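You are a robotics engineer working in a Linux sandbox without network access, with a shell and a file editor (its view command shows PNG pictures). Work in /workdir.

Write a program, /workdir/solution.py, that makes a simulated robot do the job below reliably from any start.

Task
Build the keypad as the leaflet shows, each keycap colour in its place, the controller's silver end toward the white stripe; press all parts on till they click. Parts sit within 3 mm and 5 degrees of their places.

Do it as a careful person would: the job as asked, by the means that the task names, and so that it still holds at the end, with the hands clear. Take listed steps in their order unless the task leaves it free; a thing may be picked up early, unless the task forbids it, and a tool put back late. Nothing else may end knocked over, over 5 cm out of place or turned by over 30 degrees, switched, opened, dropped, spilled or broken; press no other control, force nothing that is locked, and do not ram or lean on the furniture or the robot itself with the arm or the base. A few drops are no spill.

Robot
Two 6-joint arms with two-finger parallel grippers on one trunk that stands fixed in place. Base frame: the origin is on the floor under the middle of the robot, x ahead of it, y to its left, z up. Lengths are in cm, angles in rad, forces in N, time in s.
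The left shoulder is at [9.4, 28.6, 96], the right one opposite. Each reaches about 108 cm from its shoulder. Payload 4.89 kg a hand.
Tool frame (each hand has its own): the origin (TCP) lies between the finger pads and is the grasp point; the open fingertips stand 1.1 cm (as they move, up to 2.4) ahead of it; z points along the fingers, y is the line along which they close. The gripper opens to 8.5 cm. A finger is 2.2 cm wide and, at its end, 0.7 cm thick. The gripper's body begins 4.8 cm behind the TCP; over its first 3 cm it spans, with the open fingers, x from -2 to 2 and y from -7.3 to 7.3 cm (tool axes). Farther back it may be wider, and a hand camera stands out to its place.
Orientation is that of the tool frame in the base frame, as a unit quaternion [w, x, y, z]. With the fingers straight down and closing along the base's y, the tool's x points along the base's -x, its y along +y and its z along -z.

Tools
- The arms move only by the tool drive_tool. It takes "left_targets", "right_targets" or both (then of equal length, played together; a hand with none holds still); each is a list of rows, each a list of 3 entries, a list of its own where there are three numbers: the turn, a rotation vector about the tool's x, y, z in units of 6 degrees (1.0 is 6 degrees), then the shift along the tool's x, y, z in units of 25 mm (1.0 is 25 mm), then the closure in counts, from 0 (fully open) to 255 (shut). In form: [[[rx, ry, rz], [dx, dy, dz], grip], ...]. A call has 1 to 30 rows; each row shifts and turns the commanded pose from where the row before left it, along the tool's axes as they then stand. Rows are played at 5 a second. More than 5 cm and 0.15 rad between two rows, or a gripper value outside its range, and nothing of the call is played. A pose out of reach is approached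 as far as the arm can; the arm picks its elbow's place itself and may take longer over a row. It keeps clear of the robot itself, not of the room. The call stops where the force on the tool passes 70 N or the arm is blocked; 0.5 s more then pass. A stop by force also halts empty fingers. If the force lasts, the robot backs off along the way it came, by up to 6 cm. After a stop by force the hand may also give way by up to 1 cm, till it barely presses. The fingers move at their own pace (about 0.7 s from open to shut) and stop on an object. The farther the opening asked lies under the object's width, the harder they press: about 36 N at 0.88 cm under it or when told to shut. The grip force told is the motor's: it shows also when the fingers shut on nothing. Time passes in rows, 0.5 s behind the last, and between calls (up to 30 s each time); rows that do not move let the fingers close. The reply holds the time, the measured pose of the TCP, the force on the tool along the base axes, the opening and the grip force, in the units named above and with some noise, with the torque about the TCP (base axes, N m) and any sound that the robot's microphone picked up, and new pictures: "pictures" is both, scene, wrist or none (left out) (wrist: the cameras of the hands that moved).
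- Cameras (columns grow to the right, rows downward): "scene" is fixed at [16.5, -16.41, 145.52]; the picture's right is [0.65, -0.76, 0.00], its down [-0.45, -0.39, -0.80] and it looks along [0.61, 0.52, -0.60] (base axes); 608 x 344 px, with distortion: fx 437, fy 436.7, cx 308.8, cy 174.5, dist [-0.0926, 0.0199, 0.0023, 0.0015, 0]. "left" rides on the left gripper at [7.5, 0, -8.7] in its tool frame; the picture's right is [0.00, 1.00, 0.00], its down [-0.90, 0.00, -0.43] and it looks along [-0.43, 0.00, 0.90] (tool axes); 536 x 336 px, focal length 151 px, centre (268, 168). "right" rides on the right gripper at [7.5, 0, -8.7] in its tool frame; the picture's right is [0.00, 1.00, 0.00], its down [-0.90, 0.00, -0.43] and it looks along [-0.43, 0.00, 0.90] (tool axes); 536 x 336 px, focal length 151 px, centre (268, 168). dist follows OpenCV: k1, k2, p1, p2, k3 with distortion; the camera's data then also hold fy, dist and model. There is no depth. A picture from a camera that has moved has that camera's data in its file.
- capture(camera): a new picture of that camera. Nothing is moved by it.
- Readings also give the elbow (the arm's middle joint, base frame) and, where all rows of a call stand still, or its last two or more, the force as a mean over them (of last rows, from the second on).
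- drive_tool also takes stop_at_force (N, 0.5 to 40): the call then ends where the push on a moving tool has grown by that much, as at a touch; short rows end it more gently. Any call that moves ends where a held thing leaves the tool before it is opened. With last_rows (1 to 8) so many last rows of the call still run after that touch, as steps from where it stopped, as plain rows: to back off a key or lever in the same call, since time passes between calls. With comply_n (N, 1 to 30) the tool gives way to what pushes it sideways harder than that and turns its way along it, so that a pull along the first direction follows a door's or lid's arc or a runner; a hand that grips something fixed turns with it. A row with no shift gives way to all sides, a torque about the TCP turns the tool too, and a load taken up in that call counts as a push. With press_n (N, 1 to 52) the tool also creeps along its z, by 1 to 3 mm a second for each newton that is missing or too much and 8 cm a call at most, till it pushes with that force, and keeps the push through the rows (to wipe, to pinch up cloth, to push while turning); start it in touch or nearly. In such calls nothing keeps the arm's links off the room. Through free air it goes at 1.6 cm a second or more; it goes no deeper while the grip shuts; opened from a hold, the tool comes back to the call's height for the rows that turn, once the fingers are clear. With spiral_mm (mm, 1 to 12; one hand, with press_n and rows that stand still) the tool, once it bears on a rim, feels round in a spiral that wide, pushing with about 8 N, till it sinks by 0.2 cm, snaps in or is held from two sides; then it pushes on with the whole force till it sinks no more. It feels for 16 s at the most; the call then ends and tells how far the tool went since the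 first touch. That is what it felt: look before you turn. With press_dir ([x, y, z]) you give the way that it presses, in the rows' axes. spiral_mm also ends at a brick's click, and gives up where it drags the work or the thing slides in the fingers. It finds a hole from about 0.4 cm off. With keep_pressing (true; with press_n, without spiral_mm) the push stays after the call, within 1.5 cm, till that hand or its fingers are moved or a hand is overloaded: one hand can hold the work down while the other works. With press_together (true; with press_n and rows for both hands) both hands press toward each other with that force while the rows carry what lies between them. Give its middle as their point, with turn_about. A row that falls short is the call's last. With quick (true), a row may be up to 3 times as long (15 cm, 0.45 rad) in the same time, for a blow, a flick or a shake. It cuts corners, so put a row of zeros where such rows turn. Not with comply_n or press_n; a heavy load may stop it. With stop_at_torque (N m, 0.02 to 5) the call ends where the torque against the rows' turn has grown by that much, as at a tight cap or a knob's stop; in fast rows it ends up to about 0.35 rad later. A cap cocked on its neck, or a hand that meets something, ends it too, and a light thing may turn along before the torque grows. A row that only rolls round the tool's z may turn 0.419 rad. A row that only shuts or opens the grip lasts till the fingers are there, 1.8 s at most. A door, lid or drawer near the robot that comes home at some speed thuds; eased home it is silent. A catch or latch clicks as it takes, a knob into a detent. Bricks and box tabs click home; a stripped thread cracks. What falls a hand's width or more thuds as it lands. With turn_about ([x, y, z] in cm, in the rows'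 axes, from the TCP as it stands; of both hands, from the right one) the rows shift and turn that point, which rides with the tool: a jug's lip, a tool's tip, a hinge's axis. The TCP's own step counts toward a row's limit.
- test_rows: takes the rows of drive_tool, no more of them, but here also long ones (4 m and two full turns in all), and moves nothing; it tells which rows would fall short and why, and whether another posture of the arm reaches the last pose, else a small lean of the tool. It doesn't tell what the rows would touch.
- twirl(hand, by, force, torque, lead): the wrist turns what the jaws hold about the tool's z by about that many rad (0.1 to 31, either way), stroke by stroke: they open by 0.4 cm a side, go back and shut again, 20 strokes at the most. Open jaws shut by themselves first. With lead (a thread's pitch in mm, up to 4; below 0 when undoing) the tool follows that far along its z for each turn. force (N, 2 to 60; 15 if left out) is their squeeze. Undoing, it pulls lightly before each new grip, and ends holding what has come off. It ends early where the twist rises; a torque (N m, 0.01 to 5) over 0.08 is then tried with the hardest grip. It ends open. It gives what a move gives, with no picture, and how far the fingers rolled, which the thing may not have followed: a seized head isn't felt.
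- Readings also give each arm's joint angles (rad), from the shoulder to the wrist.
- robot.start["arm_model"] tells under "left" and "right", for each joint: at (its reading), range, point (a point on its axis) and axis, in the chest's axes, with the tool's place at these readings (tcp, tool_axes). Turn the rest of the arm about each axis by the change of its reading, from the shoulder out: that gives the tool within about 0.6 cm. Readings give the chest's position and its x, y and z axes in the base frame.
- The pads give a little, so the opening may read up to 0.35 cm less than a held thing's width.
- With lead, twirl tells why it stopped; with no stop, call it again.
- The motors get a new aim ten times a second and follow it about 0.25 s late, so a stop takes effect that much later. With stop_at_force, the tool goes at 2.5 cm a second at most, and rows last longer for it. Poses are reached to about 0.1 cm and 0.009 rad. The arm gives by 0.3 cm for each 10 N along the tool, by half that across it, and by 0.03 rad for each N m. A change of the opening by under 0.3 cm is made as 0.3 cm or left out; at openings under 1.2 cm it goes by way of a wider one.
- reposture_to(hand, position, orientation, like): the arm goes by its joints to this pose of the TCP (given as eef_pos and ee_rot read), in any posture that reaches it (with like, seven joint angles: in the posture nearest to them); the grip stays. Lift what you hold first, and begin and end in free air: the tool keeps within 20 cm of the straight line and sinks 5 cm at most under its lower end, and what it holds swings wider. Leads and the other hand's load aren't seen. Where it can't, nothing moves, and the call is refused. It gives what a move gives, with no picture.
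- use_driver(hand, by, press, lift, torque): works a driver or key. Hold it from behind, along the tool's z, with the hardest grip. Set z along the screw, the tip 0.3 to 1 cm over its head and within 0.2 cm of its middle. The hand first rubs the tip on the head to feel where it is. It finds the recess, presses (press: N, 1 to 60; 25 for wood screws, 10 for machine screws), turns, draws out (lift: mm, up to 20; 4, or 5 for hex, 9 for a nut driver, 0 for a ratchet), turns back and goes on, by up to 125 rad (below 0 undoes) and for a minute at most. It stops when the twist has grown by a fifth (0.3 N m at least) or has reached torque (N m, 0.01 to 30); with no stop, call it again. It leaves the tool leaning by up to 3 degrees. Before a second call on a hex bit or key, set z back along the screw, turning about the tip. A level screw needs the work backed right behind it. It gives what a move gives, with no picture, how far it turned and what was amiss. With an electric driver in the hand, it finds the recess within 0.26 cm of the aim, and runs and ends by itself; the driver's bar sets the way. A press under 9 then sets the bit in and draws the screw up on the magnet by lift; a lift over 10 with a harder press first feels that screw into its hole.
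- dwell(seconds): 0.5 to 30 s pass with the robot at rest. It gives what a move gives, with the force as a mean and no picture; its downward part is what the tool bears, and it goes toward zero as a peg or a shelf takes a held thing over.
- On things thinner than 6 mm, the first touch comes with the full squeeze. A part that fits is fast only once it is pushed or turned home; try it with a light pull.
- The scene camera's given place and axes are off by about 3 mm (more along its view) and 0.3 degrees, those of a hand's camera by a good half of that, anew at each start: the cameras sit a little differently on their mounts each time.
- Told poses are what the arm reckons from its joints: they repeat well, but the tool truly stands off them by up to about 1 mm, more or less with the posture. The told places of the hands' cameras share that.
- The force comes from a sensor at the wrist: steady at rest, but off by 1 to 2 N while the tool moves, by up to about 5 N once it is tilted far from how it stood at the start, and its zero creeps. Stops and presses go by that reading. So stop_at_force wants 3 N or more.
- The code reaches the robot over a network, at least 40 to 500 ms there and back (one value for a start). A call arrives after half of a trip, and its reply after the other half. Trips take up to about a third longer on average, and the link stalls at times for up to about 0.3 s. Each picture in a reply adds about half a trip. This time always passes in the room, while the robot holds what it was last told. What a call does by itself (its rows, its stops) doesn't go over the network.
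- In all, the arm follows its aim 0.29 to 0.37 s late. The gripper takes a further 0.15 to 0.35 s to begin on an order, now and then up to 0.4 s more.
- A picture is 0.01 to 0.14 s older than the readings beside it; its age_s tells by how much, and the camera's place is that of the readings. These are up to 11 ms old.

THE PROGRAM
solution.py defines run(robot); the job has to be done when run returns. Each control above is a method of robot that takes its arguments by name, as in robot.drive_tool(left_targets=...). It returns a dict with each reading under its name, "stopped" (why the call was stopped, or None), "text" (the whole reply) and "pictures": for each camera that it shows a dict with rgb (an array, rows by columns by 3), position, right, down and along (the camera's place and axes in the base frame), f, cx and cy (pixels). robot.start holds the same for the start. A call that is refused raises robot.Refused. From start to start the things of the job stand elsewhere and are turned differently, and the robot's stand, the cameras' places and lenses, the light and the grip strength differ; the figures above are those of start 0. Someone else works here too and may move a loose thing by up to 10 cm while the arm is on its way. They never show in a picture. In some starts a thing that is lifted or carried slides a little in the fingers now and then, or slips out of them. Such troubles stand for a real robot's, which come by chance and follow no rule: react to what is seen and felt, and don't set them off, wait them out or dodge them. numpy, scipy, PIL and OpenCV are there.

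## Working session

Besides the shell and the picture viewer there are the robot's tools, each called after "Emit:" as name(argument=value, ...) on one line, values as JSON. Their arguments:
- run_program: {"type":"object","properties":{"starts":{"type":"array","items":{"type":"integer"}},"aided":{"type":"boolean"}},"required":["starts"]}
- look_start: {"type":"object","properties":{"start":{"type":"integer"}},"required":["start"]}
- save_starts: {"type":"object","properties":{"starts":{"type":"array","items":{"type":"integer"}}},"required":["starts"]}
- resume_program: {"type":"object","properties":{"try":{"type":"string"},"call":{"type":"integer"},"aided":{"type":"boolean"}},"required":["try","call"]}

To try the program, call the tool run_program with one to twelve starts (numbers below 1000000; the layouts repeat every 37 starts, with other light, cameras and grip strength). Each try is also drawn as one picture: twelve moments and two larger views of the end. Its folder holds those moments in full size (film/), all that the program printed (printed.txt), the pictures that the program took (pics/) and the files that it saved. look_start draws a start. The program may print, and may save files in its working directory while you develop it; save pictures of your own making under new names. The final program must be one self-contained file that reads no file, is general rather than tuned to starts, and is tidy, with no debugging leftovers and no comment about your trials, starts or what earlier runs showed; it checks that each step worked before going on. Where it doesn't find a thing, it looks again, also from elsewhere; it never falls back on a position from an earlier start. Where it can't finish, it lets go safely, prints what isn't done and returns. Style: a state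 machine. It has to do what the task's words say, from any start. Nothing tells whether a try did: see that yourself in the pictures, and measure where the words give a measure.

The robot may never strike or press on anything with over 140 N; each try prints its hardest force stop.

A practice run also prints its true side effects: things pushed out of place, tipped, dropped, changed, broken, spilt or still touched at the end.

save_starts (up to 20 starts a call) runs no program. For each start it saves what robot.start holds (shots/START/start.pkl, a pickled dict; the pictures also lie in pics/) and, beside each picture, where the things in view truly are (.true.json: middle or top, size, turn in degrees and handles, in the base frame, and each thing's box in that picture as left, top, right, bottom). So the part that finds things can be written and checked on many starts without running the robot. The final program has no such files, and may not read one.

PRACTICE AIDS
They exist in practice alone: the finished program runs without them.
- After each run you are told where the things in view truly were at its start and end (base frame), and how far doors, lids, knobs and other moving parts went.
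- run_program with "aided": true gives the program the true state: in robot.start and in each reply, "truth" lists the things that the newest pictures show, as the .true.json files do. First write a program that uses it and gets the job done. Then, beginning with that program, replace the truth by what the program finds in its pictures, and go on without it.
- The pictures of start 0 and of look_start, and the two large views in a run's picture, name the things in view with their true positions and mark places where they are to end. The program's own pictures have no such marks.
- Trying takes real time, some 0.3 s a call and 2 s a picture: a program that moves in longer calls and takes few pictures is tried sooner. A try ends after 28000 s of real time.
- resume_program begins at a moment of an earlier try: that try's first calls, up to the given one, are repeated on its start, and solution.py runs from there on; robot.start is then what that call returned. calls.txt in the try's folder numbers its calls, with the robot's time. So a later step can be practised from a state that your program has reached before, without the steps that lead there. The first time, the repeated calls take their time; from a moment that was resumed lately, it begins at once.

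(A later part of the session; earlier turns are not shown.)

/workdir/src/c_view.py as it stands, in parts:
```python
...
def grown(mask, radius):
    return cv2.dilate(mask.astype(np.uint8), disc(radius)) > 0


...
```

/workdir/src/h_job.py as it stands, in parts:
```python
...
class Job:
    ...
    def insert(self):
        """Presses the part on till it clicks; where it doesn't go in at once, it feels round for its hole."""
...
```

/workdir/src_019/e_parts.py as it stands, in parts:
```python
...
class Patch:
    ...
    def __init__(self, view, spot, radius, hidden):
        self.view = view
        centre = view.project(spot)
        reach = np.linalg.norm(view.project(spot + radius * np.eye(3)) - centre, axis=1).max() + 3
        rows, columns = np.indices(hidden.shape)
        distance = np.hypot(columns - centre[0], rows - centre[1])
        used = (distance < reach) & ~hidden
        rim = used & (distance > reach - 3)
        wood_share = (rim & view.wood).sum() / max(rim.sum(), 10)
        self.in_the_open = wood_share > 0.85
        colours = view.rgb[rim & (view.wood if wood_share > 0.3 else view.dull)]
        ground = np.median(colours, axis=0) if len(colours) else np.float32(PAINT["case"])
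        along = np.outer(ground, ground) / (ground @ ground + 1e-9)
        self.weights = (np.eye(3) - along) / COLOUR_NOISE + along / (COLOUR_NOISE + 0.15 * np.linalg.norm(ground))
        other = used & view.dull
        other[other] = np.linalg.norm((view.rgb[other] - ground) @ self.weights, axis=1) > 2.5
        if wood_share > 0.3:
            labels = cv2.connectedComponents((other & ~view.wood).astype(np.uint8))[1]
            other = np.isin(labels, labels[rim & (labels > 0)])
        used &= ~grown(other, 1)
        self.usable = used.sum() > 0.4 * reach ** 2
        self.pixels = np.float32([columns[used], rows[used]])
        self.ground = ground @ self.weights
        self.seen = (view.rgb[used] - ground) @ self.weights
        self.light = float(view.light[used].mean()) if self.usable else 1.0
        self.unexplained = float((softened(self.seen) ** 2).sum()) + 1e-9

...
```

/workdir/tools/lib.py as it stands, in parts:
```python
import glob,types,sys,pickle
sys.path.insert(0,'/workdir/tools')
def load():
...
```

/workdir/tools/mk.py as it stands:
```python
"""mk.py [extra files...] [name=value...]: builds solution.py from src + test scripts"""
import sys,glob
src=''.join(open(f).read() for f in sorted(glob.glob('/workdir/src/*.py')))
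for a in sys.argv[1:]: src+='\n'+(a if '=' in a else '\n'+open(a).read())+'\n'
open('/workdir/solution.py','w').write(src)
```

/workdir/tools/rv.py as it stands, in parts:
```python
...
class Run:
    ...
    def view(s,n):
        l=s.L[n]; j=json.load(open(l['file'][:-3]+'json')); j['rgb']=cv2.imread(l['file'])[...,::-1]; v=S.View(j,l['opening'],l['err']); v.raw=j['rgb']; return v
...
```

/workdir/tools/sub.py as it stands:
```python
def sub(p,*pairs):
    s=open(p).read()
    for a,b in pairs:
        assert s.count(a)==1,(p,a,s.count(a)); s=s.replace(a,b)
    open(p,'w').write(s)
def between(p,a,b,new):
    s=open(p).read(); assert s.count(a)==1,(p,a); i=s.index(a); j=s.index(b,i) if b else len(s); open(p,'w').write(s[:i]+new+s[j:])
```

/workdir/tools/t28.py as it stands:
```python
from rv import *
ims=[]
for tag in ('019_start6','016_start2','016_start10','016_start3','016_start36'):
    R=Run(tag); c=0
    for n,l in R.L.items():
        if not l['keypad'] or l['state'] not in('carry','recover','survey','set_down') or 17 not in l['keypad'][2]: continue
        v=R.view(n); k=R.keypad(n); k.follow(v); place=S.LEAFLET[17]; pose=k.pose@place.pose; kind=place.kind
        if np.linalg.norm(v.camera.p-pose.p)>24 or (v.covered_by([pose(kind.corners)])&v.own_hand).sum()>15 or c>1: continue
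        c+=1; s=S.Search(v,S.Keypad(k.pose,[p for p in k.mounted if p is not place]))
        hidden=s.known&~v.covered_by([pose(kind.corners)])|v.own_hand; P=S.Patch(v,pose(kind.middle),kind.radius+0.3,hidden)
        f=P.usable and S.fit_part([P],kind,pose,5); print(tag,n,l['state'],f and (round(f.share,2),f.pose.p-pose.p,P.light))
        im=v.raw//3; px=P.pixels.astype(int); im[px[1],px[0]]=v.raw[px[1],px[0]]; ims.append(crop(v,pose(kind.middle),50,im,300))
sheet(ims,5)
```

View /workdir/v/a.png

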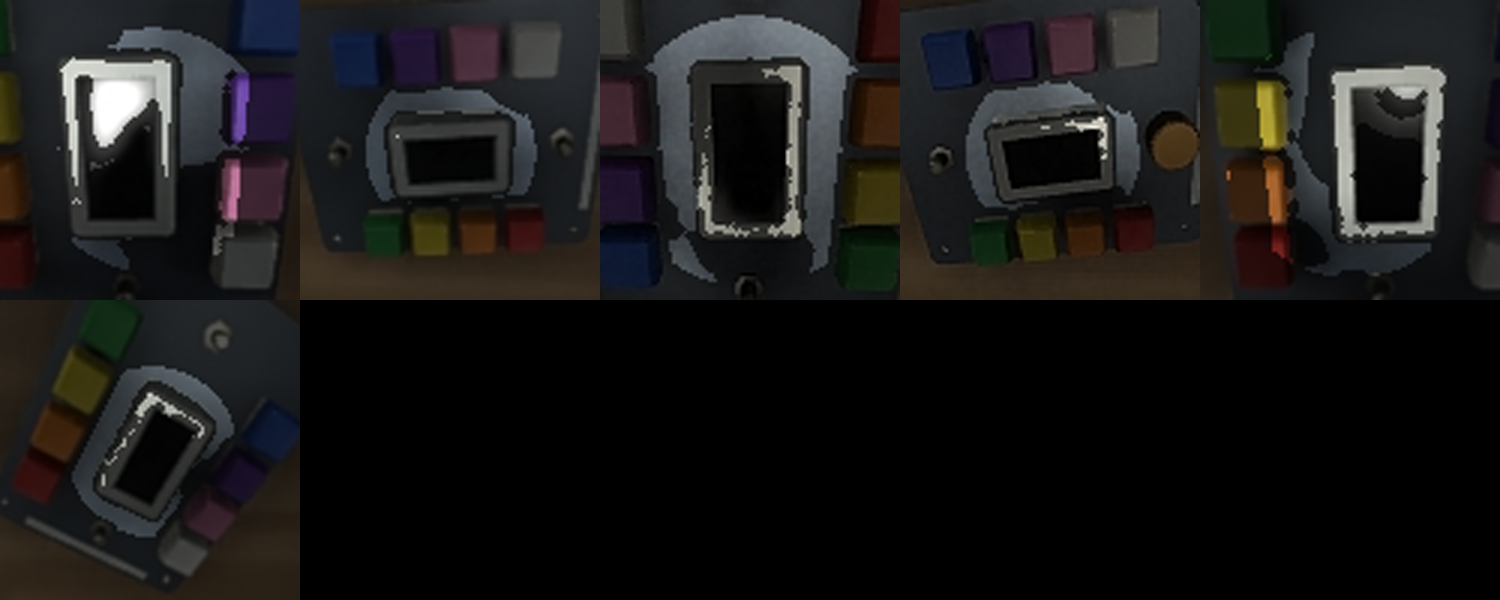

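```bash
cd /workdir && python - <<'EOF'
import sys; sys.path.insert(0,'/workdir/tools')
from sub import *
sub('/workdir/src/e_parts.py',('''        if wood_share > 0.3:
            labels = cv2.connectedComponents((other & ~view.wood).astype(np.uint8))[1]
            other = np.isin(labels, labels[rim & (labels > 0)])
        used &= ~grown(other, 1)
''','''        _, labels, stats, _ = cv2.connectedComponentsWithStats((other & ~(view.wood & on_wood)).astype(np.uint8))
        foreign = (stats[:, cv2.CC_STAT_AREA] < 0.4 * reach ** 2) & (not on_wood)
        foreign[labels[rim]], foreign[0] = True, False
        used &= ~grown(foreign[labels], 1)
'''),('''        self.in_the_open = wood_share > 0.85
        colours = view.rgb[rim & (view.wood if wood_share > 0.3 else view.dull)]
''','''        self.in_the_open, on_wood = wood_share > 0.85, wood_share > 0.3
        colours = view.rgb[rim & (view.wood if on_wood else view.dull)]
'''))
EOF
cd tools; python t28.py; python t27.py
```

```text
016_start2 349 carry (0.02, array([-0.09,  0.43,  0.  ]), 0.995971143245697)
016_start2 352 carry (0.93, array([ 0.03, -0.01,  0.  ]), 0.9528269171714783)
016_start3 311 carry (0.82, array([-0.01,  0.01,  0.  ]), 0.9819316864013672)
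016_start3 314 carry (0.88, array([ 0.02, -0.  ,  0.  ]), 0.936388373374939)
016_start36 306 carry (0.44, array([0.55, 0.85, 0.  ]), 0.9095303416252136)
016_start36 309 carry (0.88, array([ 0.01, -0.01,  0.  ]), 0.9695537686347961)
('controller', 1) 2 [(0.5, 0.19), (0.86, 0.1)]
('keycap', 0) 4 [(-0.0, 2.4), (-0.0, 1.98), (-0.09, 0.48), (-0.11, 1.53)]
('keycap', 1) 23 [(0.47, 0.05), (0.51, 0.4), (0.82, 0.15), (0.82, 0.19), (0.84, 0.08), (0.86, 0.07), (0.87, 0.04), (0.88, 0.03), (0.88, 0.03)]
('knob', 0) 3 [(-0.0, 2.15), (-2.3, 0.74), (-3.77, 0.12)]
('knob', 1) 5 [(0.54, 0.1), (0.59, 0.09), (0.73, 0.28), (0.88, 0.08), (0.88, 0.12)]
('screen', 0) 1 [(-0.09, 0.5)]
('screen', 1) 2 [(0.02, 0.44), (0.44, 1.01)]
('switch', 0) 2 [(-0.1, 0.15), (-0.11, 0.14)]
('switch', 1) 23 [(0.75, 0.02), (0.82, 0.01), (0.82, 0.02), (0.83, 0.02), (0.84, 0.01), (0.84, 0.03), (0.85, 0.01), (0.85, 0.01), (0.87, 0.01)]
```

```bash
cd /workdir && cat tools/fake.py 2>/dev/null | head -5; ls tools; python tools/mk.py exp/dev.py && python -m pyflakes solution.py 2>/dev/null; cd tools && python rp.py 019_start6 303,305 switch 77.5,55.2,75.5 019_start6 795,797 knob 87.6,43.8,74.9 019_start6 887,889 knob 68.7,39.8,75
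```

```text
alltruth.py
an3.py
base.py
data.py
ins.py
lib.py
mk.py
odd.py
rect.py
rp.py
rv.py
samples.py
sheet.py
sub.py
t1.py
t10.py
t11.py
t12.py
t13.py
t14.py
t15.py
t16.py
t17.py
t18.py
t19.py
t2.py
t20.py
t21.py
t22.py
t23.py
t24.py
t25.py
t26.py
t27.py
t28.py
t3.py
t4.py
t5.py
t6.py
t7.py
t8.py
t9.py
tr.py
up.py
[303, 305] [('switch', array([77.76, 54.94, 74.91]), 0, 0.85, np.False_, False)]
  study [77.16 55.45 76.29] 5 0.86 True
  grasp direct False yaw -36 lean 0>0 cost 5.6 tip [77.16 55.45 75.79] play 1.2 spare 0.97 0.01s
  truth [('key switch', [77.2, 55.3, 76.3], 0)]
Traceback (most recent call last):
  File "/workdir/tools/rp.py", line 32, in <module>
    while a: ims+=replay(Run(a[0]),list(map(int,a[1].split(','))),a[2],a[3].split(',')); a=a[4:]
                  ~~~~~~^^^^^^^^^^^^^^^^^^^^^^^^^^^^^^^^^^^^^^^^^^^^^^^^^^^^^^^^^^^^^^^
  File "/workdir/tools/rp.py", line 6, in replay
    v=R.view(n); k=R.keypad(n); k.follow(v); ss.append(S.Search(v,k))
  File "/workdir/tools/rv.py", line 10, in view
    l=s.L[n]; j=json.load(open(l['file'][:-3]+'json')); j['rgb']=cv2.imread(l['file'])[...,::-1]; v=S.View(j,l['opening'],l['err']); v.raw=j['rgb']; return v
      ~~~^^^
KeyError: 797
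```

Emit:
run_program(starts=[7,8,9,11,12,13,14,15,16,17,18,19], aided=true)

```text
start 7: the program ran to its end; ended at 735 s after 422 calls; force stops 0; side effects: none; picture: runs/021_start7/film.png
truly, at the start (base frame, cm): keypad case middle [87.3, 37.2, 75.7], turned -87.0 degrees; controller board middle [89.8, 55.5, 74.6], turned -120.0 degrees; keypad screen middle [88.9, 20.3, 75.0], turned 117.0 degrees; key switch middle [94.1, 56.7, 74.9], turned -110.0 degrees; red keycap middle [75.0, 38.2, 74.6], turned 105.0 degrees; key switch middle [96.4, 62.4, 74.9], turned 123.0 degrees; orange keycap middle [69.0, 10.7, 74.6], turned -100.0 degrees; key switch middle [96.7, 48.7, 74.9], turned -94.0 degrees; yellow keycap middle [69.1, 32.6, 74.6], turned -130.0 degrees; key switch middle [71.6, 58.1, 74.9], turned 112.0 degrees; green keycap middle [97.3, 33.7, 74.6], turned -42.0 degrees; key switch middle [70.5, 64.8, 74.9], turned -123.0 degrees; white keycap middle [68.9, 45.0, 74.6], turned 133.0 degrees; key switch middle [75.7, 43.1, 74.9], turned -27.0 degrees; pink keycap middle [79.0, 23.2, 74.6], turned 119.0 degrees; key switch middle [96.1, 39.6, 74.9], turned -82.0 degrees
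truly, at the end (base frame, cm): keypad case middle [87.4, 37.2, 75.7], turned -87.0 degrees; keypad screen middle [87.4, 37.2, 77.0], turned 93.0 degrees; red keycap middle [91.0, 40.7, 77.3], turned -177.0 degrees; orange keycap middle [91.1, 38.5, 77.3], turned -177.0 degrees; yellow keycap middle [91.3, 36.3, 77.3], turned -177.0 degrees; green keycap middle [91.4, 34.1, 77.3], turned -87.0 degrees; white keycap middle [83.4, 40.2, 77.3], turned -177.0 degrees; pink keycap middle [83.5, 38.0, 77.3], turned -177.0 degrees; purple keycap middle [83.7, 35.8, 77.3], turned -177.0 degrees; blue keycap middle [83.8, 33.6, 77.3], turned -178.0 degrees; brass knob middle [87.7, 32.3, 77.1], turned -19.0 degrees; brass knob middle [87.1, 42.0, 77.1], turned -90.0 degrees; switch holder middle [79.5, 53.7, 74.7], turned -90.0 degrees; teal kit box left front ear middle [72.4, -34.7, 74.1], turned to -0.0 degrees (shut 90.0, open 0.0); teal kit box left side middle [72.4, -23.9, 74.1], turned to 0.0 degrees (shut 90.0, open 0.0); teal kit box left back ear middle [72.4, -13.2, 74.1], turned to 0.0 degrees (shut 90.0, open 0.0)
truly, parts that move: teal kit box left front ear turns from 90 (shut) to 0 (open) degrees: -0 at the start, -0 to -0 on the way, -0 at the end; teal kit box left side turns from 90 (shut) to 0 (open) degrees: 0 at the start, 0 to 0 on the way, 0 at the end; teal kit box left back ear turns from 90 (shut) to 0 (open) degrees: 0 at the start, 0 to 0 on the way, 0 at the end
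The keypad is built.
calls 422 cpu 46 {'set_down': 4, 'push_home': 1, 'carry!': 1}

start 8: the program ran to its end; ended at 744 s after 433 calls; force stops 0; side effects: none; picture: runs/021_start8/film.png
truly, at the start (base frame, cm): keypad case middle [75.8, 38.9, 75.7], turned -178.0 degrees; controller board middle [93.0, 37.7, 74.6], turned -118.0 degrees; keypad screen middle [85.3, 60.2, 75.0], turned 173.0 degrees; key switch middle [82.2, 54.2, 74.9], turned 12.0 degrees; red keycap middle [90.4, 26.7, 74.6], turned -102.0 degrees; key switch middle [67.5, 28.2, 74.9], turned 49.0 degrees; orange keycap middle [68.9, 23.7, 74.6], turned -104.0 degrees; key switch middle [82.8, 28.7, 74.9], turned -123.0 degrees; yellow keycap middle [91.0, 21.6, 74.6], turned 134.0 degrees; key switch middle [65.7, 37.5, 74.9], turned -96.0 degrees; green keycap middle [77.0, 27.4, 74.6], turned 40.0 degrees; key switch middle [64.4, 64.4, 74.9], turned -150.0 degrees; white keycap middle [92.4, 10.5, 74.6], turned -112.0 degrees; key switch middle [95.9, 62.6, 74.9], turned 101.0 degrees; pink keycap middle [92.5, 43.6, 74.6], turned 82.0 degrees; key switch middle [95.6, 57.8, 74.9], turned -85.0 degrees
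truly, at the end (base frame, cm): keypad case middle [75.8, 38.9, 75.7], turned -178.0 degrees; keypad screen middle [75.8, 38.9, 77.0], turned -178.0 degrees; red keycap middle [79.3, 35.2, 77.3], turned -88.0 degrees; orange keycap middle [77.1, 35.1, 77.3], turned -88.0 degrees; yellow keycap middle [74.9, 35.1, 77.3], turned 93.0 degrees; green keycap middle [72.7, 35.0, 77.3], turned 2.0 degrees; key switch middle [72.4, 42.6, 76.1], turned -178.0 degrees; white keycap middle [79.0, 42.8, 77.3], turned -88.0 degrees; pink keycap middle [76.8, 42.7, 77.3], turned 93.0 degrees; purple keycap middle [74.6, 42.7, 77.3], turned 3.0 degrees; key switch middle [72.7, 35.0, 76.1], turned -88.0 degrees; blue keycap middle [72.4, 42.6, 77.3], turned 2.0 degrees; brass knob middle [70.9, 38.7, 77.1], turned -64.0 degrees; brass knob middle [80.7, 39.1, 77.1], turned 115.0 degrees; switch holder middle [74.5, 53.8, 74.7], turned -90.0 degrees; teal kit box left front ear middle [67.4, -34.7, 74.1], turned to -0.0 degrees (shut 90.0, open 0.0)
truly, parts that move: teal kit box left front ear turns from 90 (shut) to 0 (open) degrees: -0 at the start, -0 to -0 on the way, -0 at the end
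The keypad is built.
calls 433 cpu 60 {'grip!': 1, 'set_down': 5}

start 9: the program ran to its end; ended at 720 s after 360 calls; force stops 0; side effects: none; picture: runs/021_start9/film.png
truly, at the start (base frame, cm): keypad case middle [79.1, 35.8, 75.7], turned -95.0 degrees; controller board middle [87.3, 50.3, 74.6], turned -94.0 degrees; keypad screen middle [94.9, 44.5, 75.0], turned -82.0 degrees; key switch middle [68.3, 34.4, 74.9], turned 141.0 degrees; red keycap middle [84.7, 18.8, 74.6], turned -38.0 degrees; key switch middle [67.3, 59.4, 74.9], turned -89.0 degrees; orange keycap middle [91.4, 19.7, 74.6], turned 20.0 degrees; key switch middle [64.4, 54.2, 74.9], turned -169.0 degrees; yellow keycap middle [81.3, 45.9, 74.6], turned -107.0 degrees; key switch middle [69.9, 65.7, 74.9], turned -118.0 degrees; green keycap middle [64.2, 43.6, 74.6], turned -33.0 degrees; key switch middle [65.2, 67.7, 74.9], turned 128.0 degrees; white keycap middle [71.7, 19.2, 74.6], turned -95.0 degrees; key switch middle [65.6, 49.7, 74.9], turned 168.0 degrees; pink keycap middle [88.5, 38.4, 74.6], turned 156.0 degrees; key switch middle [73.1, 23.5, 74.9], turned -130.0 degrees
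truly, at the end (base frame, cm): keypad case middle [79.1, 35.9, 75.7], turned -95.0 degrees; keypad screen middle [79.1, 35.9, 77.0], turned -95.0 degrees; key switch middle [75.1, 33.0, 76.1], turned 84.0 degrees; red keycap middle [83.2, 38.9, 77.3], turned -95.0 degrees; orange keycap middle [83.0, 36.7, 77.3], turned 84.0 degrees; yellow keycap middle [82.8, 34.5, 77.3], turned 174.0 degrees; green keycap middle [82.6, 32.3, 77.3], turned -95.0 degrees; white keycap middle [75.7, 39.6, 77.3], turned -6.0 degrees; key switch middle [82.6, 32.3, 76.1], turned 85.0 degrees; pink keycap middle [75.5, 37.4, 77.3], turned 85.0 degrees; purple keycap middle [75.3, 35.2, 77.3], turned 84.0 degrees; blue keycap middle [75.1, 33.0, 77.3], turned 175.0 degrees; brass knob middle [78.7, 31.0, 77.1], turned -115.0 degrees; brass knob middle [79.6, 40.8, 77.1], turned 18.0 degrees; switch holder middle [74.5, 53.7, 74.7], turned -90.0 degrees; teal kit box left front ear middle [67.4, -34.7, 74.1], turned to -0.0 degrees (shut 90.0, open 0.0)
truly, parts that move: teal kit box left front ear turns from 90 (shut) to 0 (open) degrees: -0 at the start, -0 to -0 on the way, -0 at the end
The keypad is built.
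calls 360 cpu 41 {'set_down': 1}

start 11: the program ran to its end; ended at 627 s after 350 calls; force stops 0; side effects: none; picture: runs/021_start11/film.png
truly, at the start (base frame, cm): keypad case middle [79.5, 36.2, 75.7], turned -90.0 degrees; controller board middle [65.6, 19.1, 74.6], turned 5.0 degrees; keypad screen middle [90.0, 38.7, 75.0], turned -117.0 degrees; key switch middle [68.8, 43.9, 74.9], turned -175.0 degrees; red keycap middle [69.8, 29.3, 74.6], turned -159.0 degrees; key switch middle [95.5, 38.1, 74.9], turned -119.0 degrees; orange keycap middle [93.2, 17.5, 74.6], turned -112.0 degrees; key switch middle [84.4, 55.8, 74.9], turned -68.0 degrees; yellow keycap middle [94.1, 21.8, 74.6], turned -152.0 degrees; key switch middle [83.9, 19.8, 74.9], turned 48.0 degrees; green keycap middle [93.3, 27.2, 74.6], turned 1.0 degrees; key switch middle [67.6, 48.0, 74.9], turned -13.0 degrees; white keycap middle [66.9, 53.1, 74.6], turned 45.0 degrees; key switch middle [74.1, 23.1, 74.9], turned 133.0 degrees; pink keycap middle [88.9, 20.6, 74.6], turned 66.0 degrees; key switch middle [67.5, 38.3, 74.9], turned -56.0 degrees
truly, at the end (base frame, cm): keypad case middle [79.5, 36.3, 75.7], turned -90.0 degrees; keypad screen middle [79.5, 36.3, 77.0], turned -90.0 degrees; red keycap middle [83.3, 39.6, 77.3], turned -90.0 degrees; orange keycap middle [83.3, 37.4, 77.3], turned -90.0 degrees; yellow keycap middle [83.3, 35.2, 77.3], turned -90.0 degrees; green keycap middle [83.3, 33.0, 77.3], turned 91.0 degrees; white keycap middle [75.7, 39.6, 77.3], turned 90.0 degrees; pink keycap middle [75.7, 37.4, 77.3], turned 0.0 degrees; purple keycap middle [75.7, 35.2, 77.3], turned -180.0 degrees; blue keycap middle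 [75.7, 33.0, 77.3], turned -90.0 degrees; brass knob middle [79.5, 31.4, 77.1], turned -156.0 degrees; brass knob middle [79.5, 41.2, 77.1], turned -22.0 degrees; switch holder middle [74.5, 53.7, 74.7], turned -90.0 degrees; teal kit box left front ear middle [67.4, -34.7, 74.1], turned to -0.0 degrees (shut 90.0, open 0.0); teal kit box left side middle [67.4, -23.9, 74.1], turned to 0.0 degrees (shut 90.0, open 0.0); teal kit box left back ear middle [67.4, -13.2, 74.1], turned to 0.0 degrees (shut 90.0, open 0.0)
truly, parts that move: teal kit box left front ear turns from 90 (shut) to 0 (open) degrees: -0 at the start, -0 to -0 on the way, -0 at the end; teal kit box left side turns from 90 (shut) to 0 (open) degrees: 0 at the start, 0 to 0 on the way, 0 at the end; teal kit box left back ear turns from 90 (shut) to 0 (open) degrees: 0 at the start, 0 to 0 on the way, 0 at the end
The keypad is built.
calls 350 cpu 37 {'push_home': 1}

start 12: the program ran to its end; ended at 854 s after 465 calls; force stops 0; side effects: none; picture: runs/021_start12/film.png
truly, at the start (base frame, cm): keypad case middle [80.0, 41.3, 75.7], turned -92.0 degrees; controller board middle [63.7, 56.3, 74.6], turned 97.0 degrees; keypad screen middle [90.8, 56.4, 75.0], turned 148.0 degrees; key switch middle [88.7, 46.5, 74.9], turned 88.0 degrees; red keycap middle [68.7, 38.6, 74.6], turned 46.0 degrees; key switch middle [83.4, 69.1, 74.9], turned 81.0 degrees; orange keycap middle [95.0, 33.7, 74.6], turned 57.0 degrees; key switch middle [90.8, 39.6, 74.9], turned 165.0 degrees; yellow keycap middle [93.1, 27.3, 74.6], turned 73.0 degrees; key switch middle [93.5, 62.0, 74.9], turned 19.0 degrees; green keycap middle [76.5, 27.0, 74.6], turned 49.0 degrees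; key switch middle [84.0, 65.1, 74.9], turned -129.0 degrees; white keycap middle [68.6, 48.1, 74.6], turned -94.0 degrees; key switch middle [85.4, 60.8, 74.9], turned -1.0 degrees; pink keycap middle [72.1, 18.2, 74.6], turned 5.0 degrees; key switch middle [85.3, 53.4, 74.9], turned 19.0 degrees
truly, at the end (base frame, cm): keypad case middle [79.8, 41.1, 75.7], turned -92.0 degrees; keypad screen middle [79.8, 41.1, 77.0], turned 88.0 degrees; key switch middle [83.5, 37.7, 76.1], turned -2.0 degrees; red keycap middle [83.7, 44.3, 77.3], turned -1.0 degrees; orange keycap middle [83.6, 42.1, 77.3], turned -2.0 degrees; yellow keycap middle [83.6, 39.9, 77.3], turned -2.0 degrees; green keycap middle [83.5, 37.7, 77.3], turned -2.0 degrees; key switch middle [75.9, 37.9, 76.1], turned 178.0 degrees; white keycap middle [76.1, 44.5, 77.3], turned 178.0 degrees; pink keycap middle [76.0, 42.3, 77.3], turned 88.0 degrees; purple keycap middle [76.0, 40.1, 77.3], turned -91.0 degrees; blue keycap middle [75.9, 37.9, 77.3], turned 88.0 degrees; brass knob middle [79.6, 36.2, 77.1], turned 71.0 degrees; brass knob middle [79.9, 46.0, 77.1], turned -77.0 degrees; switch holder middle [74.5, 58.7, 74.7], turned -90.0 degrees; teal kit box left front ear middle [67.4, -29.7, 74.1], turned to -0.0 degrees (shut 90.0, open 0.0)
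truly, parts that move: teal kit box left front ear turns from 90 (shut) to 0 (open) degrees: -0 at the start, -0 to -0 on the way, -0 at the end
The keypad is built.
calls 465 cpu 68 {'carry!': 2, 'set_down': 6}

start 13: the program ran to its end; ended at 770 s after 406 calls; force stops 0; side effects: none; picture: runs/021_start13/film.png
truly, at the start (base frame, cm): keypad case middle [80.5, 33.8, 75.7], turned -93.0 degrees; controller board middle [63.0, 47.8, 74.6], turned -106.0 degrees; keypad screen middle [64.1, 34.0, 75.0], turned -112.0 degrees; key switch middle [86.7, 62.1, 74.9], turned 128.0 degrees; red keycap middle [90.7, 12.3, 74.6], turned -157.0 degrees; key switch middle [96.0, 25.9, 74.9], turned -58.0 degrees; orange keycap middle [67.0, 41.1, 74.6], turned -144.0 degrees; key switch middle [93.6, 57.3, 74.9], turned -73.0 degrees; yellow keycap middle [88.8, 21.1, 74.6], turned -41.0 degrees; key switch middle [72.2, 63.2, 74.9], turned 107.0 degrees; green keycap middle [71.4, 40.5, 74.6], turned 56.0 degrees; key switch middle [81.7, 51.1, 74.9], turned -62.0 degrees; white keycap middle [83.7, 44.4, 74.6], turned -24.0 degrees; key switch middle [95.6, 48.7, 74.9], turned 77.0 degrees; pink keycap middle [89.6, 36.4, 74.6], turned 85.0 degrees; key switch middle [68.1, 71.2, 74.9], turned 22.0 degrees
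truly, at the end (base frame, cm): keypad case middle [80.9, 33.8, 75.7], turned -92.0 degrees; keypad screen middle [80.9, 33.8, 77.0], turned -92.0 degrees; red keycap middle [84.8, 36.9, 77.3], turned -92.0 degrees; orange keycap middle [84.7, 34.7, 77.3], turned -92.0 degrees; yellow keycap middle [84.6, 32.5, 77.3], turned -92.0 degrees; green keycap middle [84.5, 30.3, 77.3], turned -2.0 degrees; white keycap middle [77.2, 37.2, 77.3], turned -92.0 degrees; pink keycap middle [77.1, 35.0, 77.3], turned 178.0 degrees; purple keycap middle [77.0, 32.8, 77.3], turned -2.0 degrees; blue keycap middle [76.9, 30.6, 77.3], turned 178.0 degrees; brass knob middle [81.0, 38.7, 77.1], turned -68.0 degrees; brass knob middle [80.7, 28.9, 77.1], turned 157.0 degrees; switch holder middle [74.5, 53.7, 74.7], turned -90.0 degrees; teal kit box left front ear middle [67.4, -34.7, 74.1], turned to -0.0 degrees (shut 90.0, open 0.0); teal kit box left side middle [67.4, -23.9, 74.1], turned to 0.0 degrees (shut 90.0, open 0.0); teal kit box left back ear middle [67.4, -13.2, 74.1], turned to 0.0 degrees (shut 90.0, open 0.0)
truly, parts that move: teal kit box left front ear turns from 90 (shut) to 0 (open) degrees: -0 at the start, -0 to -0 on the way, -0 at the end; teal kit box left side turns from 90 (shut) to 0 (open) degrees: 0 at the start, 0 to 0 on the way, 0 at the end; teal kit box left back ear turns from 90 (shut) to 0 (open) degrees: 0 at the start, 0 to 0 on the way, 0 at the end
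The keypad is built.
calls 406 cpu 55 {'carry!': 1, 'set_down': 3}

start 14: the program ran to its end; ended at 997 s after 499 calls; force stops 0; side effects: none; picture: runs/021_start14/film.png
truly, at the start (base frame, cm): keypad case middle [70.8, 36.1, 75.7], turned 105.0 degrees; controller board middle [64.7, 47.2, 74.6], turned 12.0 degrees; keypad screen middle [85.6, 53.0, 75.0], turned -49.0 degrees; key switch middle [62.4, 58.3, 74.9], turned -106.0 degrees; red keycap middle [89.1, 32.0, 74.6], turned -154.0 degrees; key switch middle [85.2, 29.0, 74.9], turned -115.0 degrees; orange keycap middle [83.5, 37.2, 74.6], turned -177.0 degrees; key switch middle [68.2, 52.0, 74.9], turned -132.0 degrees; yellow keycap middle [82.8, 45.9, 74.6], turned -167.0 degrees; key switch middle [66.2, 61.3, 74.9], turned -174.0 degrees; green keycap middle [88.4, 18.6, 74.6], turned 165.0 degrees; key switch middle [91.6, 39.7, 74.9], turned -64.0 degrees; white keycap middle [64.8, 12.5, 74.6], turned 155.0 degrees; key switch middle [85.8, 41.5, 74.9], turned 37.0 degrees; pink keycap middle [93.6, 34.1, 74.6], turned -149.0 degrees; key switch middle [82.0, 69.6, 74.9], turned 160.0 degrees
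truly, at the end (base frame, cm): keypad case middle [70.9, 36.2, 75.7], turned 106.0 degrees; keypad screen middle [70.9, 36.2, 77.0], turned -75.0 degrees; red keycap middle [68.1, 32.0, 77.3], turned 105.0 degrees; orange keycap middle [67.5, 34.1, 77.3], turned 106.0 degrees; key switch middle [66.4, 38.4, 76.1], turned -165.0 degrees; yellow keycap middle [66.9, 36.2, 77.3], turned 106.0 degrees; green keycap middle [66.4, 38.4, 77.3], turned 106.0 degrees; white keycap middle [75.4, 34.0, 77.3], turned 106.0 degrees; pink keycap middle [74.9, 36.2, 77.3], turned -74.0 degrees; key switch middle [84.6, 49.8, 74.8], turned -12.0 degrees; purple keycap middle [74.3, 38.3, 77.3], turned -75.0 degrees; blue keycap middle [91.4, 8.0, 74.6], turned -132.0 degrees; brass knob middle [72.2, 31.5, 77.1], turned 83.0 degrees; brass knob middle [69.6, 40.9, 77.1], turned 114.0 degrees; switch holder middle [74.5, 53.7, 74.7], turned -90.0 degrees; teal kit box left front ear middle [67.4, -34.7, 74.1], turned to -0.0 degrees (shut 90.0, open 0.0)
truly, parts that move: teal kit box left front ear turns from 90 (shut) to 0 (open) degrees: -0 at the start, -0 to -0 on the way, -0 at the end
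Not mounted: switch at (+3.3, -3.8); blue keycap at (+3.3, -3.8)
calls 499 cpu 140 {'carry!': 1, 'survey': 77, 'set_down': 1}

start 15: the program ran to its end; ended at 694 s after 383 calls; force stops 0; side effects: none; picture: runs/021_start15/film.png
truly, at the start (base frame, cm): keypad case middle [90.1, 35.3, 75.7], turned -108.0 degrees; controller board middle [95.7, 61.9, 74.6], turned -77.0 degrees; keypad screen middle [83.6, 66.8, 75.0], turned 147.0 degrees; key switch middle [69.8, 39.0, 74.9], turned -141.0 degrees; red keycap middle [89.4, 19.3, 74.6], turned 153.0 degrees; key switch middle [77.9, 37.0, 74.9], turned 3.0 degrees; orange keycap middle [74.3, 38.7, 74.6], turned 110.0 degrees; key switch middle [90.3, 60.8, 74.9], turned -171.0 degrees; yellow keycap middle [68.2, 43.9, 74.6], turned -90.0 degrees; key switch middle [72.7, 33.1, 74.9], turned 175.0 degrees; green keycap middle [63.9, 38.5, 74.6], turned 42.0 degrees; key switch middle [93.5, 49.4, 74.9], turned -38.0 degrees; white keycap middle [68.0, 28.1, 74.6], turned 127.0 degrees; key switch middle [84.8, 50.6, 74.9], turned 33.0 degrees; pink keycap middle [80.0, 24.6, 74.6], turned 28.0 degrees; key switch middle [63.2, 31.7, 74.9], turned 36.0 degrees
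truly, at the end (base frame, cm): keypad case middle [90.1, 35.5, 75.7], turned -106.0 degrees; keypad screen middle [90.1, 35.5, 77.0], turned 73.0 degrees; key switch middle [85.5, 33.4, 76.1], turned -106.0 degrees; red keycap middle [94.6, 37.5, 77.3], turned -107.0 degrees; orange keycap middle [94.0, 35.4, 77.3], turned 163.0 degrees; yellow keycap middle [93.4, 33.3, 77.3], turned -16.0 degrees; green keycap middle [92.8, 31.2, 77.3], turned 74.0 degrees; white keycap middle [87.4, 39.7, 77.3], turned 163.0 degrees; key switch middle [92.8, 31.2, 76.1], turned 74.0 degrees; pink keycap middle [86.7, 37.6, 77.3], turned 74.0 degrees; purple keycap middle [86.1, 35.5, 77.3], turned -106.0 degrees; blue keycap middle [85.5, 33.4, 77.3], turned -106.0 degrees; brass knob middle [91.4, 40.2, 77.1], turned -143.0 degrees; brass knob middle [88.7, 30.8, 77.1], turned -128.0 degrees; switch holder middle [74.5, 53.7, 74.7], turned -90.0 degrees; teal kit box left front ear middle [67.4, -34.7, 74.1], turned to -0.0 degrees (shut 90.0, open 0.0)
truly, parts that move: teal kit box left front ear turns from 90 (shut) to 0 (open) degrees: -0 at the start, -0 to -0 on the way, -0 at the end
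The keypad is built.
calls 383 cpu 50 {'set_down': 1, 'grip!': 1}

start 16: the program ran to its end; ended at 694 s after 368 calls; force stops 0; side effects: none; picture: runs/021_start16/film.png
truly, at the start (base frame, cm): keypad case middle [78.6, 32.3, 75.7], turned 91.0 degrees; controller board middle [64.9, 39.5, 74.6], turned -87.0 degrees; keypad screen middle [84.2, 51.2, 75.0], turned -95.0 degrees; key switch middle [79.8, 69.5, 74.9], turned 33.0 degrees; red keycap middle [62.9, 34.6, 74.6], turned 53.0 degrees; key switch middle [98.8, 61.3, 74.9], turned -51.0 degrees; orange keycap middle [88.5, 30.6, 74.6], turned 101.0 degrees; key switch middle [70.5, 34.7, 74.9], turned 10.0 degrees; yellow keycap middle [74.2, 13.8, 74.6], turned 76.0 degrees; key switch middle [79.5, 64.1, 74.9], turned -28.0 degrees; green keycap middle [80.6, 43.6, 74.6], turned 115.0 degrees; key switch middle [71.9, 44.1, 74.9], turned -168.0 degrees; white keycap middle [94.9, 37.1, 74.6], turned -132.0 degrees; key switch middle [68.2, 48.6, 74.9], turned -43.0 degrees; pink keycap middle [89.7, 43.6, 74.6], turned 62.0 degrees; key switch middle [90.3, 34.6, 74.9], turned 41.0 degrees
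truly, at the end (base frame, cm): keypad case middle [78.6, 32.3, 75.7], turned 92.0 degrees; keypad screen middle [78.6, 32.3, 77.0], turned -89.0 degrees; red keycap middle [74.9, 28.9, 77.3], turned 2.0 degrees; orange keycap middle [74.9, 31.1, 77.3], turned -178.0 degrees; key switch middle [82.3, 35.7, 76.1], turned 92.0 degrees; yellow keycap middle [74.8, 33.3, 77.3], turned 1.0 degrees; key switch middle [74.7, 35.5, 76.1], turned -89.0 degrees; green keycap middle [74.7, 35.5, 77.3], turned -178.0 degrees; white keycap middle [82.5, 29.1, 77.3], turned -179.0 degrees; pink keycap middle [82.4, 31.3, 77.3], turned 1.0 degrees; purple keycap middle [82.4, 33.5, 77.3], turned 91.0 degrees; blue keycap middle [82.3, 35.7, 77.3], turned 1.0 degrees; brass knob middle [78.5, 37.2, 77.1], turned -111.0 degrees; brass knob middle [78.8, 27.4, 77.1], turned 113.0 degrees; switch holder middle [74.5, 53.7, 74.7], turned -90.0 degrees; teal kit box left front ear middle [67.4, -34.7, 74.1], turned to -0.0 degrees (shut 90.0, open 0.0)
truly, parts that move: teal kit box left front ear turns from 90 (shut) to 0 (open) degrees: -0 at the start, -0 to -0 on the way, -0 at the end
The keypad is built.
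calls 368 cpu 43 {'set_down': 1}

start 17: the program ran to its end; ended at 743 s after 372 calls; force stops 0; side effects: none; picture: runs/021_start17/film.png
truly, at the start (base frame, cm): keypad case middle [77.9, 31.7, 75.7], turned -91.0 degrees; controller board middle [73.9, 72.5, 74.6], turned 138.0 degrees; keypad screen middle [86.6, 62.3, 75.0], turned 43.0 degrees; key switch middle [88.5, 54.6, 74.9], turned 131.0 degrees; red keycap middle [86.0, 48.8, 74.6], turned -113.0 degrees; key switch middle [91.7, 25.6, 74.9], turned -25.0 degrees; orange keycap middle [87.2, 17.9, 74.6], turned -138.0 degrees; key switch middle [68.7, 20.6, 74.9], turned 161.0 degrees; yellow keycap middle [63.9, 17.9, 74.6], turned 151.0 degrees; key switch middle [83.8, 68.7, 74.9], turned -2.0 degrees; green keycap middle [66.6, 37.5, 74.6], turned -66.0 degrees; key switch middle [69.0, 43.7, 74.9], turned 37.0 degrees; white keycap middle [81.3, 17.1, 74.6], turned -124.0 degrees; key switch middle [87.8, 27.2, 74.9], turned 104.0 degrees; pink keycap middle [74.6, 13.7, 74.6], turned -10.0 degrees; key switch middle [93.8, 44.3, 74.9], turned -98.0 degrees
truly, at the end (base frame, cm): keypad case middle [77.8, 31.6, 75.7], turned -91.0 degrees; keypad screen middle [77.8, 31.6, 77.0], turned 89.0 degrees; red keycap middle [81.6, 34.9, 77.3], turned 180.0 degrees; orange keycap middle [81.6, 32.7, 77.3], turned -90.0 degrees; yellow keycap middle [81.6, 30.5, 77.3], turned 89.0 degrees; key switch middle [74.0, 28.4, 76.1], turned 90.0 degrees; green keycap middle [81.6, 28.3, 77.3], turned -1.0 degrees; white keycap middle [74.0, 35.0, 77.3], turned 179.0 degrees; key switch middle [81.6, 28.3, 76.1], turned 179.0 degrees; pink keycap middle [74.0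, 32.8, 77.3], turned -91.0 degrees; purple keycap middle [74.0, 30.6, 77.3], turned 179.0 degrees; blue keycap middle [74.0, 28.4, 77.3], turned 180.0 degrees; brass knob middle [77.7, 26.7, 77.1], turned -161.0 degrees; brass knob middle [77.9, 36.5, 77.1], turned 23.0 degrees; switch holder middle [74.5, 53.7, 74.7], turned -90.0 degrees; teal kit box left front ear middle [67.4, -34.7, 74.1], turned to -0.0 degrees (shut 90.0, open 0.0)
truly, parts that move: teal kit box left front ear turns from 90 (shut) to 0 (open) degrees: -0 at the start, -0 to -0 on the way, -0 at the end
The keypad is built.
calls 372 cpu 45 {'survey': 8}

start 18: the program ran to its end; ended at 862 s after 430 calls; force stops 0; side effects: none; picture: runs/021_start18/film.png
truly, at the start (base frame, cm): keypad case middle [86.2, 33.9, 75.7], turned 1.0 degrees; controller board middle [83.8, 43.7, 74.6], turned 84.0 degrees; keypad screen middle [89.3, 49.6, 75.0], turned 42.0 degrees; key switch middle [73.4, 70.3, 74.9], turned 139.0 degrees; red keycap middle [71.8, 40.6, 74.6], turned 160.0 degrees; key switch middle [99.3, 55.8, 74.9], turned -133.0 degrees; orange keycap middle [95.8, 25.4, 74.6], turned 108.0 degrees; key switch middle [92.7, 55.6, 74.9], turned -107.0 degrees; yellow keycap middle [68.2, 33.7, 74.6], turned 140.0 degrees; key switch middle [65.8, 38.5, 74.9], turned 53.0 degrees; green keycap middle [74.1, 36.4, 74.6], turned -178.0 degrees; key switch middle [65.0, 57.3, 74.9], turned 14.0 degrees; white keycap middle [64.9, 22.7, 74.6], turned -85.0 degrees; key switch middle [96.6, 45.3, 74.9], turned -30.0 degrees; pink keycap middle [66.6, 16.8, 74.6], turned -61.0 degrees; key switch middle [88.4, 55.4, 74.9], turned -143.0 degrees
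truly, at the end (base frame, cm): keypad case middle [86.2, 33.9, 75.7], turned 1.0 degrees; keypad screen middle [86.2, 33.9, 77.0], turned 1.0 degrees; red keycap middle [82.8, 37.6, 77.3], turned -179.0 degrees; orange keycap middle [85.0, 37.6, 77.3], turned 1.0 degrees; yellow keycap middle [87.2, 37.7, 77.3], turned -179.0 degrees; green keycap middle [89.4, 37.7, 77.3], turned -180.0 degrees; white keycap middle [82.9, 30.0, 77.3], turned -89.0 degrees; pink keycap middle [85.1, 30.0, 77.3], turned -89.0 degrees; purple keycap middle [87.3, 30.1, 77.3], turned -179.0 degrees; blue keycap middle [89.5, 30.1, 77.3], turned -89.0 degrees; brass knob middle [91.1, 33.9, 77.1], turned 43.0 degrees; brass knob middle [81.3, 33.8, 77.1], turned -2.0 degrees; switch holder middle [74.5, 53.8, 74.7], turned -90.0 degrees; teal kit box left front ear middle [67.4, -34.7, 74.1], turned to -0.0 degrees (shut 90.0, open 0.0); teal kit box left side middle [67.4, -23.9, 74.1], turned to 0.0 degrees (shut 90.0, open 0.0); teal kit box left back ear middle [67.4, -13.2, 74.1], turned to 0.0 degrees (shut 90.0, open 0.0)
truly, parts that move: teal kit box left front ear turns from 90 (shut) to 0 (open) degrees: -0 at the start, -0 to -0 on the way, -0 at the end; teal kit box left side turns from 90 (shut) to 0 (open) degrees: 0 at the start, 0 to 0 on the way, 0 at the end; teal kit box left back ear turns from 90 (shut) to 0 (open) degrees: 0 at the start, 0 to 0 on the way, 0 at the end
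The keypad is built.
calls 430 cpu 66 {'carry!': 1, 'set_down': 5}

start 19: the program ran to its end; ended at 649 s after 360 calls; force stops 0; side effects: none; picture: runs/021_start19/film.png
truly, at the start (base frame, cm): keypad case middle [78.6, 37.9, 75.7], turned 166.0 degrees; controller board middle [68.2, 19.3, 74.6], turned -44.0 degrees; keypad screen middle [95.1, 44.6, 75.0], turned -43.0 degrees; key switch middle [67.3, 41.9, 74.9], turned -71.0 degrees; red keycap middle [85.2, 16.6, 74.6], turned -44.0 degrees; key switch middle [67.4, 36.5, 74.9], turned 151.0 degrees; orange keycap middle [73.7, 28.0, 74.6], turned 180.0 degrees; key switch middle [83.4, 54.0, 74.9], turned 9.0 degrees; yellow keycap middle [76.8, 19.8, 74.6], turned -122.0 degrees; key switch middle [84.6, 59.6, 74.9], turned 24.0 degrees; green keycap middle [62.3, 47.7, 74.6], turned -127.0 degrees; key switch middle [76.0, 65.0, 74.9], turned -52.0 degrees; white keycap middle [73.1, 15.8, 74.6], turned -150.0 degrees; key switch middle [90.8, 56.6, 74.9], turned 35.0 degrees; pink keycap middle [83.2, 48.9, 74.6], turned -124.0 degrees; key switch middle [66.0, 50.2, 74.9], turned 12.0 degrees
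truly, at the end (base frame, cm): keypad case middle [78.6, 37.7, 75.7], turned 166.0 degrees; keypad screen middle [78.6, 37.7, 77.0], turned -14.0 degrees; red keycap middle [80.9, 33.2, 77.3], turned -14.0 degrees; key switch middle [76.3, 42.2, 76.1], turned 166.0 degrees; orange keycap middle [78.7, 33.7, 77.3], turned 166.0 degrees; yellow keycap middle [76.6, 34.3, 77.3], turned -104.0 degrees; green keycap middle [74.5, 34.8, 77.3], turned -104.0 degrees; white keycap middle [82.7, 40.6, 77.3], turned 166.0 degrees; pink keycap middle [80.6, 41.1, 77.3], turned -105.0 degrees; key switch middle [74.5, 34.8, 76.1], turned -14.0 degrees; purple keycap middle [78.4, 41.6, 77.3], turned 76.0 degrees; blue keycap middle [76.3, 42.2, 77.3], turned 76.0 degrees; brass knob middle [73.8, 38.9, 77.1], turned -40.0 degrees; brass knob middle [83.3, 36.5, 77.1], turned -173.0 degrees; switch holder middle [74.5, 53.7, 74.7], turned -90.0 degrees; teal kit box left front ear middle [67.4, -34.7, 74.1], turned to -0.0 degrees (shut 90.0, open 0.0)
truly, parts that move: teal kit box left front ear turns from 90 (shut) to 0 (open) degrees: -0 at the start, -0 to -0 on the way, -0 at the end
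The keypad is built.
calls 360 cpu 41 {'carry!': 1}
```

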